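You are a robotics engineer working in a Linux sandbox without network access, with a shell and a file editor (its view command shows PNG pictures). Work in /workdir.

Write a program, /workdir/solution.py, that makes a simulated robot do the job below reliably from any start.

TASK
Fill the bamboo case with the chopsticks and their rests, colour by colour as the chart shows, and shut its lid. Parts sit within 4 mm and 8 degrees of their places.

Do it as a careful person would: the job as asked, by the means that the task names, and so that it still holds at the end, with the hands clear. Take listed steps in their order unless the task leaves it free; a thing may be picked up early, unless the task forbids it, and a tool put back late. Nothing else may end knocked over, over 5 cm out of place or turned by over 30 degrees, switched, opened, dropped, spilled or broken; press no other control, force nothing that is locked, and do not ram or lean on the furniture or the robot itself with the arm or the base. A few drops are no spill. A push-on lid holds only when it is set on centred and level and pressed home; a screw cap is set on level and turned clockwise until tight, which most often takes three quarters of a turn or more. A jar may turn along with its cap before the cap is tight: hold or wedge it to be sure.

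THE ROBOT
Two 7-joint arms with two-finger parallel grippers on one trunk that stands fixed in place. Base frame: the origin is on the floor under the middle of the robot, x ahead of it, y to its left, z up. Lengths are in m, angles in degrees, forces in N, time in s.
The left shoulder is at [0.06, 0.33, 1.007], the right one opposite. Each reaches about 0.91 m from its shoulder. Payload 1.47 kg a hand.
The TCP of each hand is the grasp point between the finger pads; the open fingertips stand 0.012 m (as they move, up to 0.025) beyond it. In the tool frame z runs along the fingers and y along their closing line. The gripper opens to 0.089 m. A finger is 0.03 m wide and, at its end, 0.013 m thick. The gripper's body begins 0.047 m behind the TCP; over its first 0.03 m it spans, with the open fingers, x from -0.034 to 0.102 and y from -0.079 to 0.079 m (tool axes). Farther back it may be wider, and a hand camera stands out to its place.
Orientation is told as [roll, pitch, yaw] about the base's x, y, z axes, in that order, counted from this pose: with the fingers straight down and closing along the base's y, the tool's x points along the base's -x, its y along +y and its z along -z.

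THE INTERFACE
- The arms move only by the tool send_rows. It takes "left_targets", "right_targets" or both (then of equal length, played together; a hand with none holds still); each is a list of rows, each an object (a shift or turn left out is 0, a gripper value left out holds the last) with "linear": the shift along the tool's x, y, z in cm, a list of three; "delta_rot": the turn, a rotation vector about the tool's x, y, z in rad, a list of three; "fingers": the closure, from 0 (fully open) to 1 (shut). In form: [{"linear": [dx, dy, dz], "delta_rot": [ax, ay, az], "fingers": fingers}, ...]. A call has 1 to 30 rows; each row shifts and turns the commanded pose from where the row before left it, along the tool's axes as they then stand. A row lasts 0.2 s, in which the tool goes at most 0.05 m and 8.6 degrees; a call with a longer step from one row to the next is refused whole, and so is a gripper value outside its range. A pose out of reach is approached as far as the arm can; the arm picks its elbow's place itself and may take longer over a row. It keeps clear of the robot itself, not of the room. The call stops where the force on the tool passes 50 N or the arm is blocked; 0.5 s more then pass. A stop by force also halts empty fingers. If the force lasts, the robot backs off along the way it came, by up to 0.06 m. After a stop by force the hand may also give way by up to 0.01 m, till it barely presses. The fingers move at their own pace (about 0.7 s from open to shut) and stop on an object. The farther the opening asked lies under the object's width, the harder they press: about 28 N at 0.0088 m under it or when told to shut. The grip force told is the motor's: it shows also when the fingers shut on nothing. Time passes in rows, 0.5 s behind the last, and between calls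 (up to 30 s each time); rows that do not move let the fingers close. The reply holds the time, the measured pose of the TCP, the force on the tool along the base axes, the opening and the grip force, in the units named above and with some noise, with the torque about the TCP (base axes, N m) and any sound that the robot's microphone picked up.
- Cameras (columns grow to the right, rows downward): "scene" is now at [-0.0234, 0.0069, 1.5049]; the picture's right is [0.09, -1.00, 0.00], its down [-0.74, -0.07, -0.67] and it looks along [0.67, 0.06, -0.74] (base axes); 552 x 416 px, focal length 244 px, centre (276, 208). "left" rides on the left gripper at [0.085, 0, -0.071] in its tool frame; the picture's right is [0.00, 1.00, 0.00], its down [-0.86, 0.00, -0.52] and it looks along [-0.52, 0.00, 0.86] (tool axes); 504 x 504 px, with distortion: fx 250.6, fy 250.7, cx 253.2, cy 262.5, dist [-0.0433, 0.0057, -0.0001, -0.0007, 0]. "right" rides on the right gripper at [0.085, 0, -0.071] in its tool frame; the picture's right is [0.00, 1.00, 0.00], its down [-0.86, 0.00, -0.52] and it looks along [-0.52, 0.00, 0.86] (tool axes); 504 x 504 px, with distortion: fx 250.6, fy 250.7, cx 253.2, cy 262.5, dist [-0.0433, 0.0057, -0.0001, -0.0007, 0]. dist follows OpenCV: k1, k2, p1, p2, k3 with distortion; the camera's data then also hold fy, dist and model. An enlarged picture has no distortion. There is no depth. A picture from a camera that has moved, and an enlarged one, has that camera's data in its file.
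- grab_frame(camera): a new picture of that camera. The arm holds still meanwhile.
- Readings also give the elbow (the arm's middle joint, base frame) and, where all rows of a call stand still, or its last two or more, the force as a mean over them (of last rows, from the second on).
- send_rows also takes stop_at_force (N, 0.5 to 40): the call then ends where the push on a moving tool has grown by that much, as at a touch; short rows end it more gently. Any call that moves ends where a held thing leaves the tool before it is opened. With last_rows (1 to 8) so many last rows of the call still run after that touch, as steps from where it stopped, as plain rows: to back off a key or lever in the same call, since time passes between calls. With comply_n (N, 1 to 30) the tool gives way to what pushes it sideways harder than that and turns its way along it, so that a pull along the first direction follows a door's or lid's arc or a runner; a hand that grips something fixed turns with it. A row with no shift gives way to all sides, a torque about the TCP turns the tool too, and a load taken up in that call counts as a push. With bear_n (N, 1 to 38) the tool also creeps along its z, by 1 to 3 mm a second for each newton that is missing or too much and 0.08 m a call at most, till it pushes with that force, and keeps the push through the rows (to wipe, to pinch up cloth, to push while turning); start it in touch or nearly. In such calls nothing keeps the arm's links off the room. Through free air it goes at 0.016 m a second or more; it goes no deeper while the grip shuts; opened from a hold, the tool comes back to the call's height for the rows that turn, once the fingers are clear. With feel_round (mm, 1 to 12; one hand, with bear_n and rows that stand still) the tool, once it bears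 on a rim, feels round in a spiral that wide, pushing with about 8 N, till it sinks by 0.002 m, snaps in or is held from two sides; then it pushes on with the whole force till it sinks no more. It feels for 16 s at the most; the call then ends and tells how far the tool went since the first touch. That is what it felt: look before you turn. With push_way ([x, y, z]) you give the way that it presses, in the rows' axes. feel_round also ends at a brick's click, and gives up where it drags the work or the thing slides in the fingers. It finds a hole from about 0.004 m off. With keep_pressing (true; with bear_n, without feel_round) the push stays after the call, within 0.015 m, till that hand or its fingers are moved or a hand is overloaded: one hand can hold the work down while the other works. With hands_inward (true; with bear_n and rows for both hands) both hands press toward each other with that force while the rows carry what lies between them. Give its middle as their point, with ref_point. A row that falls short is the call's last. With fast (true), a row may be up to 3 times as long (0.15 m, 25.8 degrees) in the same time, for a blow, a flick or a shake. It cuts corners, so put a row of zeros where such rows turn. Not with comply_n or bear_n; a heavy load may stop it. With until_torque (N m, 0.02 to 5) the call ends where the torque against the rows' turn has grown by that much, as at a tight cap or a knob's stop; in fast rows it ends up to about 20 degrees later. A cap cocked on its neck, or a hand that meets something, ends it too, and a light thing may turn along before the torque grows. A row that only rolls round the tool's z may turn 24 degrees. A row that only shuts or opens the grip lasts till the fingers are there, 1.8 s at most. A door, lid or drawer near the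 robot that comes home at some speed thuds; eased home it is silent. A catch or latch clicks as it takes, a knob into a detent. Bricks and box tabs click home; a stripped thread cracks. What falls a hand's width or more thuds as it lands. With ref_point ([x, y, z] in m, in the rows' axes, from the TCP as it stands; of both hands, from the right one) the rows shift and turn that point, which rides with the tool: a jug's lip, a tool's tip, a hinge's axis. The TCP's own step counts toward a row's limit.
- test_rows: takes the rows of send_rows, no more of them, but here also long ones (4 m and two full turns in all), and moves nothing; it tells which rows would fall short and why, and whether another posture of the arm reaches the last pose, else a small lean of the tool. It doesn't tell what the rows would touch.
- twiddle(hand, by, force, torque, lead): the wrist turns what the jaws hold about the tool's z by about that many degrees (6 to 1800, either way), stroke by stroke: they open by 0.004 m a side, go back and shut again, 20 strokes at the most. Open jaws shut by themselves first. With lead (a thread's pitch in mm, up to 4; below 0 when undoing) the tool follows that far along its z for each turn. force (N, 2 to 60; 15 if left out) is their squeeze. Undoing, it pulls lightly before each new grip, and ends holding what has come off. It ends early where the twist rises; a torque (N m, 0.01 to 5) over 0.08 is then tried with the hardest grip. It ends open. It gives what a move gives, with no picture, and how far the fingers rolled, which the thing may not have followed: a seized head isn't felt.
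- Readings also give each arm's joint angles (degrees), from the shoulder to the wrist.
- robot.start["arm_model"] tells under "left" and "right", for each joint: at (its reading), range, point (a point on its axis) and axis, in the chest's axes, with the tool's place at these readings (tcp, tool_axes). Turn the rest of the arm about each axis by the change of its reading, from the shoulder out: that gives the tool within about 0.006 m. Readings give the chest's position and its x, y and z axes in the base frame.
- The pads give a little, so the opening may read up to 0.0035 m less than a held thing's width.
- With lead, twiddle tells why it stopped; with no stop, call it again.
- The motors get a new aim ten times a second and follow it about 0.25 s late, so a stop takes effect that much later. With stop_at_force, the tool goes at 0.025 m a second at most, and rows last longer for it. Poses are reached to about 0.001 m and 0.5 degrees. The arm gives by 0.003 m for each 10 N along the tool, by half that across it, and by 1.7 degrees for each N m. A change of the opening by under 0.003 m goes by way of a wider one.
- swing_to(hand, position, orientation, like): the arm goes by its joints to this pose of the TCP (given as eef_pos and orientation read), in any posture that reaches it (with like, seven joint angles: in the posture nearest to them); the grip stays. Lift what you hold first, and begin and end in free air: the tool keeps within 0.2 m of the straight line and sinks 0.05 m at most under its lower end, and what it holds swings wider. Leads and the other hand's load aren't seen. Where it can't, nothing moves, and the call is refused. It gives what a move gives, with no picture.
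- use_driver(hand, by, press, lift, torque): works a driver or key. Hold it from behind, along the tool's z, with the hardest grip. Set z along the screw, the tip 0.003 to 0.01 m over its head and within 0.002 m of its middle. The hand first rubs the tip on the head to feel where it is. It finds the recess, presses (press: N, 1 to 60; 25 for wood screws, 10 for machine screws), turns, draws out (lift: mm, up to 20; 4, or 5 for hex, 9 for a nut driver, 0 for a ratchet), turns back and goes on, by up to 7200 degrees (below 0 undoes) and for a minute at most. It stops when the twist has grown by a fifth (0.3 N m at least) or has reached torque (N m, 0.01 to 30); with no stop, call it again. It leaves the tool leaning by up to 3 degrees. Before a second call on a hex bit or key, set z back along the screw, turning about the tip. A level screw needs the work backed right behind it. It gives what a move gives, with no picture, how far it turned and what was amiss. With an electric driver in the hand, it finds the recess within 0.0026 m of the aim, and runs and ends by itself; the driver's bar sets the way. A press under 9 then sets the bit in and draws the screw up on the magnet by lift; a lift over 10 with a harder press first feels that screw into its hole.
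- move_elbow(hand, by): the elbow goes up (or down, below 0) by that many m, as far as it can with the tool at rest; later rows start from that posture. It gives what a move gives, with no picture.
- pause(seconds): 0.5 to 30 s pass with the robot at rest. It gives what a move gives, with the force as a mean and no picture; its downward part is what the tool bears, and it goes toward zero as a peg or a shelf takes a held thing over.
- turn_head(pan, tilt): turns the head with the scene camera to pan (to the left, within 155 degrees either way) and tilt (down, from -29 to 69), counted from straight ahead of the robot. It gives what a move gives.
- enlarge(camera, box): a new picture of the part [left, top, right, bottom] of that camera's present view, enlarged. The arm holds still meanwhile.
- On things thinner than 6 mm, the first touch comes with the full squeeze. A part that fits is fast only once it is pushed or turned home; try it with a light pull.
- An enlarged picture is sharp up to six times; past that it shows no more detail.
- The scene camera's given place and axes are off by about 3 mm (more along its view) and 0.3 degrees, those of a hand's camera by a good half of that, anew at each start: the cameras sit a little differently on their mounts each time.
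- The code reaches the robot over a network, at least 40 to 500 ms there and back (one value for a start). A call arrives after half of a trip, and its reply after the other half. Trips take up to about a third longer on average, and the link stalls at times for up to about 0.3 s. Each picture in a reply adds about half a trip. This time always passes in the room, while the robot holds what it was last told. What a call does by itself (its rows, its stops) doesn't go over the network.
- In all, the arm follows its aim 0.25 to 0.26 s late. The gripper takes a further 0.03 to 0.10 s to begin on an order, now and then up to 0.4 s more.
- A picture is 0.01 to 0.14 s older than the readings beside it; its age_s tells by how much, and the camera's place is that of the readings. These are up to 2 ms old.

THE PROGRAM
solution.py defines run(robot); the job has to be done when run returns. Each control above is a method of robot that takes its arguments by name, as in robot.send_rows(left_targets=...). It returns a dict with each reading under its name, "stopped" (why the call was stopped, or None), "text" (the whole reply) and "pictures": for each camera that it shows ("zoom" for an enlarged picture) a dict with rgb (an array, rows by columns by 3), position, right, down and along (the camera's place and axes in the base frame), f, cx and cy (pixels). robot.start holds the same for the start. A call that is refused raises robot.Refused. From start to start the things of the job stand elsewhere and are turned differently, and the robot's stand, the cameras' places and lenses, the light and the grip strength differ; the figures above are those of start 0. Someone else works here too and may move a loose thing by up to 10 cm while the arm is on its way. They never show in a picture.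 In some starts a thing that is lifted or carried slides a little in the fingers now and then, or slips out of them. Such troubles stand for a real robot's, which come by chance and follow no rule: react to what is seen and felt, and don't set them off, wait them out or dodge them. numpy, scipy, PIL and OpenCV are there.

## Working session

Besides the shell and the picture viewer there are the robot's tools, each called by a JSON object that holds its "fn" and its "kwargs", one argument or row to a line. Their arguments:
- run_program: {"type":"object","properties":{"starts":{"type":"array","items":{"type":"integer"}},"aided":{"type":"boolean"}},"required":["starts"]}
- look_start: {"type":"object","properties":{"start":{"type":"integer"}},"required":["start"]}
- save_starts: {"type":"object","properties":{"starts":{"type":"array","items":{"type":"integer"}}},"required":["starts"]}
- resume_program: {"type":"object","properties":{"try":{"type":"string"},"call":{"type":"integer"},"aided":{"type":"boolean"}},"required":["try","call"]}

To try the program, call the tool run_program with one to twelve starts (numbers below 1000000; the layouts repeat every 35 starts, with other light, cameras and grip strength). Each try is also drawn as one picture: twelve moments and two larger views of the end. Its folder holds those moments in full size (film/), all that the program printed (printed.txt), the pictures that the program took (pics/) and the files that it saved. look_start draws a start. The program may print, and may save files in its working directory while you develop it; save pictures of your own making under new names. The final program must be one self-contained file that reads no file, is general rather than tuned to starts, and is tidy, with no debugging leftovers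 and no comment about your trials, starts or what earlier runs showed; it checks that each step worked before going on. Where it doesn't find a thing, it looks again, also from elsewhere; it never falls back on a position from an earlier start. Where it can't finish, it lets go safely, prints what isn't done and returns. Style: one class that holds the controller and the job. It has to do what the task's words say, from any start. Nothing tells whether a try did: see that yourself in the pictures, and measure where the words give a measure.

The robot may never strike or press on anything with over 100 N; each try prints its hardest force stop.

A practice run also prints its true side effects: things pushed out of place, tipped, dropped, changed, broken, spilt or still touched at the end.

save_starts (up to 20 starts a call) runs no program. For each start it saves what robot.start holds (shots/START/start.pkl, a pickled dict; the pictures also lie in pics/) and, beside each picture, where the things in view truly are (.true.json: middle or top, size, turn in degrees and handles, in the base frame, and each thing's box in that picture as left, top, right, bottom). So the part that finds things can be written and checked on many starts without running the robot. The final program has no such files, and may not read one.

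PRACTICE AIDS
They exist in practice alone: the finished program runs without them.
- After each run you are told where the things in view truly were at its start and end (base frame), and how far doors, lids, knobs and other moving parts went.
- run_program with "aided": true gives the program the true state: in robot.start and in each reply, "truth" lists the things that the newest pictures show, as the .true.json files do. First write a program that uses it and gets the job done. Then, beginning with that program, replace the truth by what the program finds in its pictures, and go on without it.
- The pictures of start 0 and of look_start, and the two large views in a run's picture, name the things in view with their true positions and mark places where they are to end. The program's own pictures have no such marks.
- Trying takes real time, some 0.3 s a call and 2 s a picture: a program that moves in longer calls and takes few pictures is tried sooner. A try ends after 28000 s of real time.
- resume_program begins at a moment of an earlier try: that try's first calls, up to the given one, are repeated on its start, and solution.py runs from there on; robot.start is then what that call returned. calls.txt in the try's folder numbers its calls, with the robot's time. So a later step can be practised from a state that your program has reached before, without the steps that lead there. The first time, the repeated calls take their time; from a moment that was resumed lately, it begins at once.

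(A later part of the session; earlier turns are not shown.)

```bash
cd /workdir; grep -v "guess" runs/017_start3/log.txt | cut -c1-200 | head -120
```

```text
    case [ 0.2  0.2 -0. ] 0.11 1.00
    lid 120.0 0.95 shut 0.33
chart ['red', 'yellow', 'green', 'blue', 'black'] 0.9812410710739514 0.555747179944718
    parked left [-11.8, -27.1, -22.9, 127.1, -10.6, 78.3, -30.0] 0.003
calibrated [1.   0.96 0.88 0.93 0.97 0.96 0.96 0.93 0.96] [594.4 132.1 739.6] {'scene': array([ 1.4,  1.9, -5.9,  2.6,  1. , -1.5]), 'left': array([-0.8,  1.2, -1. ,  2.3, -0.6,  0.8]), 'right': array
    parked right [-69.2, -26.6, 23.2, 127.0, 10.6, 77.9, -50.4] 0.006
    lid 120.75 0.97 shut 0.27
  found red chopstick [ 0.699 -0.136  0.758] 0 TRUE-est [-0.8 -0.8  0.2] yaw -0.1 tilt 0 z [0.754, 0.761]
  found yellow chopstick [ 0.7   -0.192  0.757] 0 TRUE-est [ 0.  -1.3  1.4] yaw -0.1 tilt 0 z [0.754, 0.761]
  found green chopstick [ 0.699 -0.164  0.758] 0 TRUE-est [-1.3 -0.8 -0.3] yaw -0.1 tilt 0 z [0.754, 0.761]
  found blue chopstick [ 0.699 -0.108  0.758] 0 TRUE-est [-1.1 -0.7 -0. ] yaw 0.1 tilt 0 z [0.754, 0.761]
  found black chopstick [0.699 0.404 0.758] 0 TRUE-est [0.6 0.6 0.1] yaw 0.2 tilt 0 z [0.754, 0.761]
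  found red chopstick [0.699 0.433 0.758] 0 TRUE-est [0.5 0.3 0.2] yaw 0.0 tilt 0 z [0.754, 0.761]
  found yellow chopstick [0.699 0.377 0.758] 0 TRUE-est [ 1.1  0.5 -0.3] yaw 0.0 tilt 0 z [0.754, 0.761]
  found green chopstick [0.7   0.461 0.758] 0 TRUE-est [0.4 0.4 0.2] yaw -0.0 tilt 0 z [0.754, 0.761]
  found blue chopstick [0.699 0.348 0.758] 0 TRUE-est [ 0.7  0.6 -0.1] yaw 0.1 tilt 0 z [0.754, 0.761]
  found black chopstick [ 0.699 -0.08   0.758] 0 TRUE-est [-1.1 -0.8 -0.1] yaw -0.1 tilt 0 z [0.754, 0.761]
  found red rest [ 0.503 -0.102  0.748] 0 TRUE-est [ 0.2 -0.8  0. ] yaw -0.1 tilt 0 z [0.74, 0.757]
  found yellow rest [0.528 0.499 0.748] 0 TRUE-est [ 1.  -1.2 -0.3] yaw 0.5 tilt 0 z [0.74, 0.757]
  found green rest [ 0.493 -0.173  0.748] 0 TRUE-est [-1.4  0.4 -0.5] yaw -0.1 tilt 0 z [0.74, 0.757]
  found blue rest [0.489 0.345 0.748] 0 TRUE-est [-1.1  0.8 -0.2] yaw 1.8 tilt 0 z [0.74, 0.757]
  found black rest [ 0.558 -0.13   0.747] 0 TRUE-est [-0.9  0.4  0.6] yaw -0.7 tilt 0 z [0.74, 0.757]
red chopstick 0.084 right cost 1.3 (0, 0.0) pitch 0 rolls 0 21 direct clock 97.6 181
    parked left [-12.5, -26.7, -22.5, 126.8, -10.0, 78.1, -30.7] 0.006
    examine red chopstick 0.97 0.97 0 [ 0.1 -0.1  0.6] [-0.  -0.6 -0.1] TRUE-est [-0.9 -0.7 -0.4] yaw 0.0 tilt 0 z [0.754, 0.761]
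    sag [-0.7 -0.4 -1. ]
    creep [ 0.   0.1 -0.1] [0.3, -0.7, -0.6] False
    gripped 0.0060 of 0.0060 [-0.1, -0.2, -0.6]
    lifted 0.006 [0.0, -0.4, 0.4]
    case [ 0.5 -0.3 -0. ] 0.01 0.48
    case [ 0.  -3.2  0. ] 0.56 0.90
    hold [0.68 0.51] [0.1 0.6 0.5] [ 0.   0.9 -1.6] exp TRUE-est [-0.5  0.2 -0.6] yaw -0.3 tilt 21 z [0.782, 0.792]
    sag [ 0.3 -1.  -0.5]
    creep [0.  0.5 6.5] [-0.5, -0.2, -0.5] True
    case [ 0.1  0.  -0. ] 0.74 0.52
    case [-0.9 -3.6  0. ] 0.43 0.84
    hold [0.68 0.73] [ 1.2 -0.4  0.7] [ 0.   1.3 -0.2] exp TRUE-est [-0.8  0.2 -0.6] yaw -0.8 tilt 20 z [0.782, 0.795]
    sag [ 0.  -0.5  0.2]
    creep [ 0.5 -0.3  8.4] [0.2, -0.3, 1.3] True
    case [ 1.4 -1.9 -0. ] 1.26 0.57
    case [ 1.4 -1.9 -0. ] 1.27 0.57
    REGAIN CASE True
    case [ 1.4 -1.9 -0. ] 1.26 0.57
    case [ 1.4 -1.9 -0. ] 1.27 0.57
    hold [0.5 0.8] [-0.3 -0.9 -0.3] [ 0.  -0.9  0.1] exp TRUE-est [-1.2  0.6  0. ] yaw -0.3 tilt 20 z [0.782, 0.793]
    sag [0.8 0.  0.5]
    creep [-0.4 -0.2  5.7] [0.2, 0.0, 0.8] True
    case [-0.   0.1  0. ] 0.18 0.68
    examine red chopstick 0.90 0.81 0 [-0.5 -3.   0.2] [ 0.  -0.3 -0.1] TRUE-est [-0.5  1.4  0.2] yaw -0.3 tilt 0 z [0.754, 0.761]
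red chopstick 0.084 right cost 2.5 (0, 0.025) pitch 0 rolls 20 21 direct clock 172.7 246
    case [-0.1 -0.1  0. ] 0.01 0.61
    case [-0.1 11.9  0. ] 0.01 0.91
    examine red chopstick 0.81 1.00 0 [ 0.6  0.4 -1.5] [ 0.  -0.4 -0.1] TRUE-est [-1.   1.   1.7] yaw -0.2 tilt 0 z [0.754, 0.761]
    sag [-0.3 -0.4  0.8]
    creep [ 0.  -0.6 -0.4] [-0.1, -0.4, 0.0] False
    gripped 0.0070 of 0.0066 [-0.7, -0.7, -0.1]
    lifted 0.007 [0.6, 0.2, 0.1]
    case [-0.  -0.4  0. ] 0.00 0.94
    hold [0.56 0.97] [-0.3 -0.9  0.3] [-0.  -1.8  0. ] exp TRUE-est [-0.8 -0.1  1.5] yaw 0.2 tilt 2 z [0.786, 0.796]
    sag [0.8 0.6 0.2]
    creep [-1.5 -0.1  1.1] [-0.7, -0.1, 0.3] True
    case [-0.1  0.   0. ] 0.02 0.96
    examine red chopstick 0.82 0.64 0 [-0.2 -2.1 -1.8] [ 0.  -0.8 -0.7] TRUE-est [-1.4  0.9  2.2] yaw -0.0 tilt 0 z [0.754, 0.761]
red chopstick 0.084 left cost 1.5 (0, 0.0) pitch 0 rolls 10 14 direct clock 200.9 273
    parked right [-143.5, 51.3, 129.0, 124.8, -37.3, 92.6, -2.9] 0.079
    case [-0.2  0.5  0. ] 0.06 0.97
    examine red chopstick 0.87 0.77 0 [-1.1 -0.   2.9] [-0.   1.1  0. ] TRUE-est [-0.3  0.9 -0.6] yaw -0.0 tilt 0 z [0.754, 0.761]
    sag [-0.6  0.7  1.6]
    creep [-0.5 -0.3  1. ] [-0.2, 0.0, 0.1] False
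    gripped 0.0065 of 0.0060 [1.6, -0.7, 0.7]
    lifted 0.006 [0.9, 0.6, -0.6]
    case [ 0.2 -0.2  0. ] 0.04 0.71
    hold [0.61 0.87] [-1.3 -0.7 -0.5] [ 0.  -1.4  0. ] exp TRUE-est [-0.1 -0.1 -0.2] yaw -0.3 tilt 10 z [0.786, 0.796]
    sag [ 0.3 -0.6  3.2]
    creep [ 0.4  1.5 -0.2] [1.8, 0.4, 0.8] False
    case [-0.3  0.2  0. ] 0.03 0.95
    examine red chopstick 0.92 0.91 0 [ 0.5 -1.   0.4] [ 0.   0.2 -0.1] TRUE-est [-0.5  1.   0. ] yaw -0.2 tilt 0 z [0.754, 0.761]
  SEATED
red chopstick 0.068 left cost 3.1 (180, 0.0) pitch 0 rolls 0 14 direct clock 235.6 298
    examine red chopstick 0.80 0.95 0 [-0.2 -0.1  0.8] [ 0.  -0.5 -0.1] TRUE-est [ 0.7  0.5 -0.6] yaw 0.1 tilt 0 z [0.754, 0.761]
    sag [-0.3 -0.3  2.5]
    creep [ 1.1 -0.2  0.8] [-0.9, 0.2, -0.9] False
    gripped 0.0059 of 0.0060 [-0.2, -0.1, 0.6]
    lifted 0.0059 [-0.6, -1.1, 0.6]
    case [-0.  -0.2  0. ] 0.05 0.83
    hold [0.6 0.9] [ 0.4 -0.6  0.2] [-0.   1.4  0.1] exp TRUE-est [ 0.4  0.2 -0.4] yaw -0.3 tilt 14 z [0.789, 0.798]
    sag [-0.3 -0.6  1.4]
    creep [-0.  -0.1  1.3] [0.0, -0.7, 0.6] False
    case [ 0.1 -0.1 -0. ] 0.03 0.89
    examine red chopstick 0.72 0.80 0 [ 1.3 -0.   0.5] [ 0.   0.1 -0.3] TRUE-est [-0.4  1.  -0.1] yaw -0.0 tilt 0 z [0.754, 0.761]
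  SEATED
red rest 0.076 left cost 5.9 (0, 0.0) pitch 0 rolls 0 8 direct clock 268.4 322
    case [ 0.3 -0.  -0. ] 0.20 1.00
    examine red rest 0.97 1.00 0 [ 0.4 -0.3 -0.2] [-0.   0.  -0.3] TRUE-est [-0.1 -0.5  0.3] yaw 0.2 tilt 0 z [0.74, 0.757]
    sag [-0.4  0.4  3.1]
    creep [-0.7  0.3  0.9] [-0.7, 0.0, -0.1] False
    gripped 0.0161 of 0.0160 [-0.3, 0.0, 0.0]
    lifted 0.0161 [-0.4, 0.1, -1.2]
    case [ 0.2 -0.3  0. ] 0.12 0.77
    hold [0.7  0.89] [ 1.4 -0.6 -0.3] [-0.   2.9 -0.2] exp TRUE-est [ 0.  -0.2  1. ] yaw -0.3 tilt 8 z [0.778, 0.797]
    sag [0.1 0.  3. ]
    creep [ 1.3 -0.9  1.2] [-0.3, -0.5, -0.1] False
    case [-0.5  0.1 -0. ] 0.07 0.76
    examine red rest 0.73 0.85 0 [ 0.5 -0.  -0.7] [0.  0.  0.8] TRUE-est [-0.8  0.3  0.1] yaw -1.1 tilt 0 z [0.745, 0.762]
  SEATED
yellow chopstick 0.046 right cost 0.7 (0, 0.025) pitch 0 rolls 0 7 direct clock 296.4 350
    parked left [-11.5, -26.7, -23.1, 126.3, -10.5, 78.7, -30.5] 0.005
    examine yellow chopstick 0.84 1.00 0 [ 0.9 -0.8  1. ] [-0.  -0.8 -0.1] TRUE-est [-0.8 -0.5  0.4] yaw 0.0 tilt 0 z [0.754, 0.761]
    sag [-1.   1.2  0.7]
    creep [0.6 0.5 0.5] [-0.3, -0.1, 0.3] False
    gripped 0.0070 of 0.0066 [-0.6, -0.5, -0.4]
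    lifted 0.007 [-0.7, -0.4, -0.2]
    case [-0.3  0.2  0. ] 0.08 0.87
    hold [0.15 0.45] [-0.1 -1.3  0.5] [-0.   0.6 -0.1] exp TRUE-est [-0.6  0.3  1. ] yaw -0.1 tilt 7 z [0.785, 0.794]
    sag [0.3 0.3 0.7]
    creep [ 1.4  0.5 -0.4] [-0.3, 1.2, 0.2] True
    case [ 0.7 -0.2  0. ] 0.07 0.92
    examine yellow chopstick 0.96 1.00 0 [ 0.3 -1.1 -0.5] [-0.  -0.4  0.3] TRUE-est [-0.7  0.9  0.9] yaw -0.3 tilt 0 z [0.754, 0.761]
  SEATED
yellow chopstick 0.030 left cost 3.4 (180, 0.0) pitch 0 rolls 0 14 direct clock 328.7 380
```

```bash
cd /workdir; grep -v "guess" runs/017_start3/log.txt | cut -c1-170 | tail -n +121 | grep -vE "gripped|lifted|parked|sag" | sed 's/chopstick/stick/; s/TRUE-est/T/' | tail -75; echo; for s in 76 119; do grep -v "guess" runs/017_start$s/log.txt | cut -c1-170 | tail -16; done
```

```text
    MOVE FAILED right None [2.  1.1 5.1] 0.2 [-113.1, -41.0, 150.7, 82.1, -1.5, 52.3, -42.7] [-0.1, -0.2, -0.1]
    case [ 0.4 -0.2 -0. ] 0.01 0.62
    examine blue stick 0.80 0.80 0 [-0.3 -0.6 -0. ] [ 0.  -0.   0.5] T [-0.2  1.6 -3.1] yaw -0.3 tilt 11 z [0.754, 0.762]
    creep [ 0.1  1.6 -0.3] [-0.3, 0.3, -0.2] False
blue stick -0.046 right cost 5.2 (0, -0.045) pitch 0 rolls 20 21 direct clock 710.4 760
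    case [0.1 0.  0. ] 0.11 0.68
    examine blue stick 0.82 0.87 0 [-0.4  0.6 -2.1] [-0.  -1.5 -0.8] T [ 0.2  1.  -1. ] yaw -0.5 tilt 0 z [0.754, 0.761]
    creep [1.3 0.4 0.2] [0.3, -0.4, 0.1] False
    case [-0.3  0.   0. ] 0.07 0.52
    case [-0.3  0.   0. ] 0.07 0.52
    REGAIN CASE True
    case [-0.3  0.   0. ] 0.07 0.52
    case [-0.3  0.   0. ] 0.07 0.52
    hold [0. 0.] [-6.6 -0.5 -0.3] [ 0.  -0.4  0. ] exp T [ 0.3 -0.  -1.1] yaw -0.4 tilt 1 z [0.787, 0.795]
    creep [-0.2 -0.4  0.7] [-0.5, -1.0, 0.1] False
    case [-0. -0.  0.] 0.04 0.65
    examine blue stick 0.82 0.79 0 [ 0.9 -0.4  0.7] [0.  0.4 0.1] T [-1.1  1.6 -0.3] yaw -0.5 tilt 0 z [0.754, 0.761]
  SEATED
blue rest -0.038 left cost 0.1 (0, 0.0) pitch 0 rolls 0 0 direct clock 743.0 792
    case [ 0.4 -0.  -0. ] 0.02 0.86
    examine blue rest 0.95 0.93 0 [ 0.2  0.2 -0.4] [0. 0. 1.] T [-1.3  0.6  0.2] yaw 0.7 tilt 0 z [0.74, 0.757]
    creep [-0.5  0.3 -0.6] [-1.3, -0.3, 0.1] False
    case [-0.1 -0.   0. ] 0.05 0.52
    case [-0.1 -0.   0. ] 0.05 0.52
    REGAIN CASE True
    case [-0.1 -0.   0. ] 0.05 0.52
    case [-0.1 -0.   0. ] 0.05 0.52
    hold [0.5  0.97] [ 1.2 -1.  -1.7] [-0.   2.  -0.1] exp T [-1.3 -0.2  0.7] yaw -0.2 tilt 0 z [0.775, 0.792]
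    creep [-0.1 -0.7  1.2] [2.8, 0.1, 0.1] False
    case [-0.   0.1 -0. ] 0.02 0.60
    examine blue rest 0.78 0.75 0 [-0.6 -0.5 -0.8] [-0.   0.   0.5] T [-0.8  0.8  0.2] yaw -0.7 tilt 0 z [0.745, 0.762]
  SEATED
black stick -0.068 left cost 0.5 (180, 0.0) pitch 0 rolls 0 0 direct clock 778.4 839
    examine black stick 0.86 0.87 0 [-0.   0.3  0.5] [ 0.  -0.1  0. ] T [ 0.6  0.3 -0.3] yaw 0.1 tilt 0 z [0.754, 0.761]
    creep [-0.4  1.  -0.6] [0.1, -1.4, -1.0] False
    case [-0.   0.7  0. ] 0.01 0.76
    hold [0.75 0.87] [ 0.4 -0.3  0.2] [-0.   1.7 -0. ] exp T [ 0.7 -0.1 -0. ] yaw 0.5 tilt 0 z [0.785, 0.793]
    creep [-0.7  0.5  0.8] [0.7, 0.0, 0.7] False
    case [-0.  -0.3 -0. ] 0.03 0.91
    examine black stick 0.76 0.90 0 [ 1.1 -0.1  2.2] [-0.   1.7 -0.3] T [-0.4  0.3 -1.8] yaw -0.0 tilt 0 z [0.754, 0.761]
black stick -0.068 left cost 1.4 (0, 0.0) pitch 0 rolls 0 0 direct clock 804.1 864
    case [0.  0.1 0. ] 0.01 0.83
    examine black stick 0.67 0.50 0 [ 0.9 -0.1 -3.4] [ 0.  -2.3  0.3] T [-1.2  0.5  1.7] yaw -0.3 tilt 0 z [0.754, 0.761]
    creep [ 0.8 -0.1  0.4] [-0.3, -0.1, -0.4] False
    case [ 0.3 -0.1  0. ] 0.09 0.78
    hold [0.2  0.33] [ 0.9 -0.8 -0. ] [ 0.  -0.4 -0.1] exp T [-0.7  0.6  2.1] yaw -0.5 tilt 1 z [0.786, 0.795]
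    creep [-0.1  0.7 -0. ] [0.3, -0.1, -0.2] False
    case [-0.2  0.1 -0. ] 0.10 0.80
    examine black stick 0.88 0.96 0 [ 0.2 -0.1 -1. ] [ 0.   0.4 -0.3] T [-1.6  0.3  1.4] yaw -0.2 tilt 0 z [0.754, 0.761]
  SEATED
black stick -0.084 right cost 7.1 (0, 0.0) pitch 0 rolls 0 7 direct clock 832.7 901
    case [ 0.1 -1.4  0. ] 0.14 0.75
    examine black stick 0.79 0.70 0 [ 0.2 -0.1  0. ] [-0.  -0.2 -0.1] T [-1.3 -0.7 -0.1] yaw -0.0 tilt 0 z [0.754, 0.761]
    creep [0.2 0.3 0. ] [0.2, 0.4, 0.2] False
    case [ 0.2  0.7 -0. ] 0.13 0.62
    hold [0.16 0.58] [ 0.6 -1.3 -0.2] [-0.  -0.4 -0.2] exp T [-0.1 -0.   0. ] yaw -0.3 tilt 7 z [0.791, 0.8]
    creep [0.7 0.4 1.2] [1.0, 0.1, 0.0] False
    case [ 0.2 -0.3  0. ] 0.08 0.78
    examine black stick 0.69 0.81 0 [ 0.9 -1.8 -0. ] [-0.   0.4 -0.1] T [-0.6  1.1  0.4] yaw -0.1 tilt 0 z [0.754, 0.761]
  SEATED
black rest -0.076 left cost 0.1 (180, 0.0) pitch 0 rolls 0 0 direct clock 873.7 930
    examine black rest 0.83 0.70 0 [-1.2  0.1  0.5] [ 0.  -0.  -1.6] T [0.3 0.3 0.1] yaw 0.9 tilt 0 z [0.74, 0.757]
    creep [0.7 1.  0.4] [0.4, 0.0, -0.2] False
    case [-0.1  0.6  0. ] 0.06 0.49
    case [-0.1  0.6  0. ] 0.05 0.49
    REGAIN CASE True
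    case [-0.1  0.6  0. ] 0.06 0.49
    case [-0.1  0.6  0. ] 0.05 0.49
    hold [0.33 0.46] [-2.9  0.1  1.3] [ 0.  -0.2 -1.5] exp T [ 0.6 -0.2  0.3] yaw -0.3 tilt 0 z [0.777, 0.794]
    creep [-0.1  0.4  0.4] [0.6, -0.3, 0.4] False
    case [-0.  -0.1  0. ] 0.02 0.60
    examine black rest 0.50 0.49 0 [ 3.7 -0.3  3.3] [ 0.  -0.   1.2] T [-2.9  0.2 -3.8] yaw -1.4 tilt 0 z [0.745, 0.762]
  ROOM None
NOT DONE the black rest is out of reach
END 986

    case [ 1.5  2.8 -0. ] 0.57 0.58
    case [ 2.9  3.3 -0. ] 0.60 0.48
    REGAIN CASE True
    case [ 1.5  2.8 -0. ] 0.57 0.58
    case [ 2.9  3.3 -0. ] 0.60 0.48
    hold [0.7  0.96] [ 2.1  0.6 -1.8] [-0.   0.7 -0.6] exp TRUE-est [0.3 0.2 0.1] yaw 0.2 tilt 0 z [0.776, 0.793]
    sag [-0.4  0.1  0.3]
    creep [ 0.  -0.4  4.5] [0.9, -0.4, 0.0] True
    case [ 1.  -1.5 -0. ] 0.28 0.52
    case [ 1.  -1.5 -0. ] 0.29 0.52
    REGAIN CASE True
    case [ 1.  -1.5 -0. ] 0.28 0.52
    case [ 1.  -1.5 -0. ] 0.29 0.52
NOT DONE the case can't be found
    parked left [-24.4, -25.0, -13.1, 127.3, -5.6, 77.2, -35.0] 0.003
END 629
  SEATED
green chopstick -0.008 right cost 2.6 (0, 0.0) pitch 0 rolls 0 28 direct clock 432.8 482
    parked left [11.3, -34.2, -39.7, 126.2, -21.3, 81.9, -19.9] 0.024
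    examine green chopstick 0.89 0.80 0 [-0.5  0.3 -2.1] [-0.   0.3 -0. ] TRUE-est [-0.7 -0.2  0. ] yaw -0.0 tilt 0 z [0.754, 0.761]
    sag [ 0.  -0.9 -1.5]
    creep [ 0.1 -0.7  0.1] [0.9, -0.7, -0.1] False
    gripped 0.0059 of 0.0060 [-0.1, 0.1, -0.2]
    lifted 0.0059 [0.5, -0.3, 0.5]
    case [0.8 0.2 0. ] 0.57 0.57
    case [0.8 0.2 0. ] 0.57 0.57
    REGAIN CASE True
    case [0.8 0.2 0. ] 0.57 0.57
    case [0.8 0.2 0. ] 0.57 0.57
NOT DONE the case can't be found
    parked right [-144.9, 49.5, 128.9, 124.5, -36.4, 91.6, -5.0] 0.077
END 536
```

```bash
cd /workdir; sed -n 38,75p runs/017_start3/calls.txt | cut -c1-150; ls runs/017_start3/pics | grep png | head -40 | tr '\n' ' '
```

```text
38 137.5 s send_rows
39 137.6 s grab_frame
40 139.4 s send_rows
41 141.1 s send_rows
42 142.1 s send_rows
43 144.5 s send_rows
44 150.7 s send_rows
45 150.8 s grab_frame
46 152.6 s send_rows
47 154.1 s send_rows
48 155.5 s send_rows
49 156.5 s send_rows
50 156.6 s grab_frame
51 158.6 s send_rows
52 160.0 s send_rows
53 161.4 s send_rows
54 162.4 s send_rows
55 162.4 s grab_frame
56 165.4 s send_rows
57 167.0 s send_rows
58 168.3 s send_rows
59 170.1 s send_rows
60 171.1 s send_rows
61 171.2 s grab_frame
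62 172.7 s send_rows
63 172.8 s grab_frame
64 181.8 s send_rows
65 181.9 s grab_frame
66 183.3 s send_rows
67 183.4 s grab_frame
68 185.7 s send_rows
69 187.3 s send_rows
70 188.3 s send_rows
71 190.6 s send_rows
72 191.6 s send_rows
73 191.7 s grab_frame
74 193.3 s send_rows
75 195.2 s send_rows
000_left.png 000_right.png 000_scene.png 005_scene.png 006_scene.png 007_zoom.png 008_zoom.png 009_zoom.png 010_zoom.png 013_left.png 015_left.png 018_left.png 021_left.png 025_right.png 027_right.png 030_right.png 033_right.png 035_right.png 038_right.png 042_left.png 044_left.png 048_right.png 050_right.png 058_right.png 063_right.png 069_right.png 076_right.png 078_right.png 081_right.png 083_right.png 090_right.png 096_right.png 098_right.png 103_left.png 105_left.png 112_left.png 119_left.png 121_left.png 123_left.png 125_left.png 
```

```bash
cd /workdir && ls && wc -l src/*.py
```

```text
dev_a.py
dev_b.py
dev_c.py
dev_d.py
dev_head.py
fit28.pkl
lib0.py
m.png
m2.png
meas.py
meas2.py
meas3.py
meas4.py
mk.sh
mm.py
mont.py
o1.txt
o2.txt
off_lid.py
offline.py
pics
rect.py
runs
shots
solution.py
src
start0
t_blk.py
t_cal.py
t_case.py
t_chart.py
t_col.py
t_div.py
t_gap.py
t_p.py
t_part.py
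t_plan.py
t_res.py
t_spot.py
t_y.py
tab.py
  120 src/a_head.py
  320 src/b_motion.py
  164 src/c_plan.py
  160 src/d_act.py
   73 src/e_lid.py
  228 src/f_see.py
  143 src/g_find.py
  178 src/h_job.py
 1386 total
```

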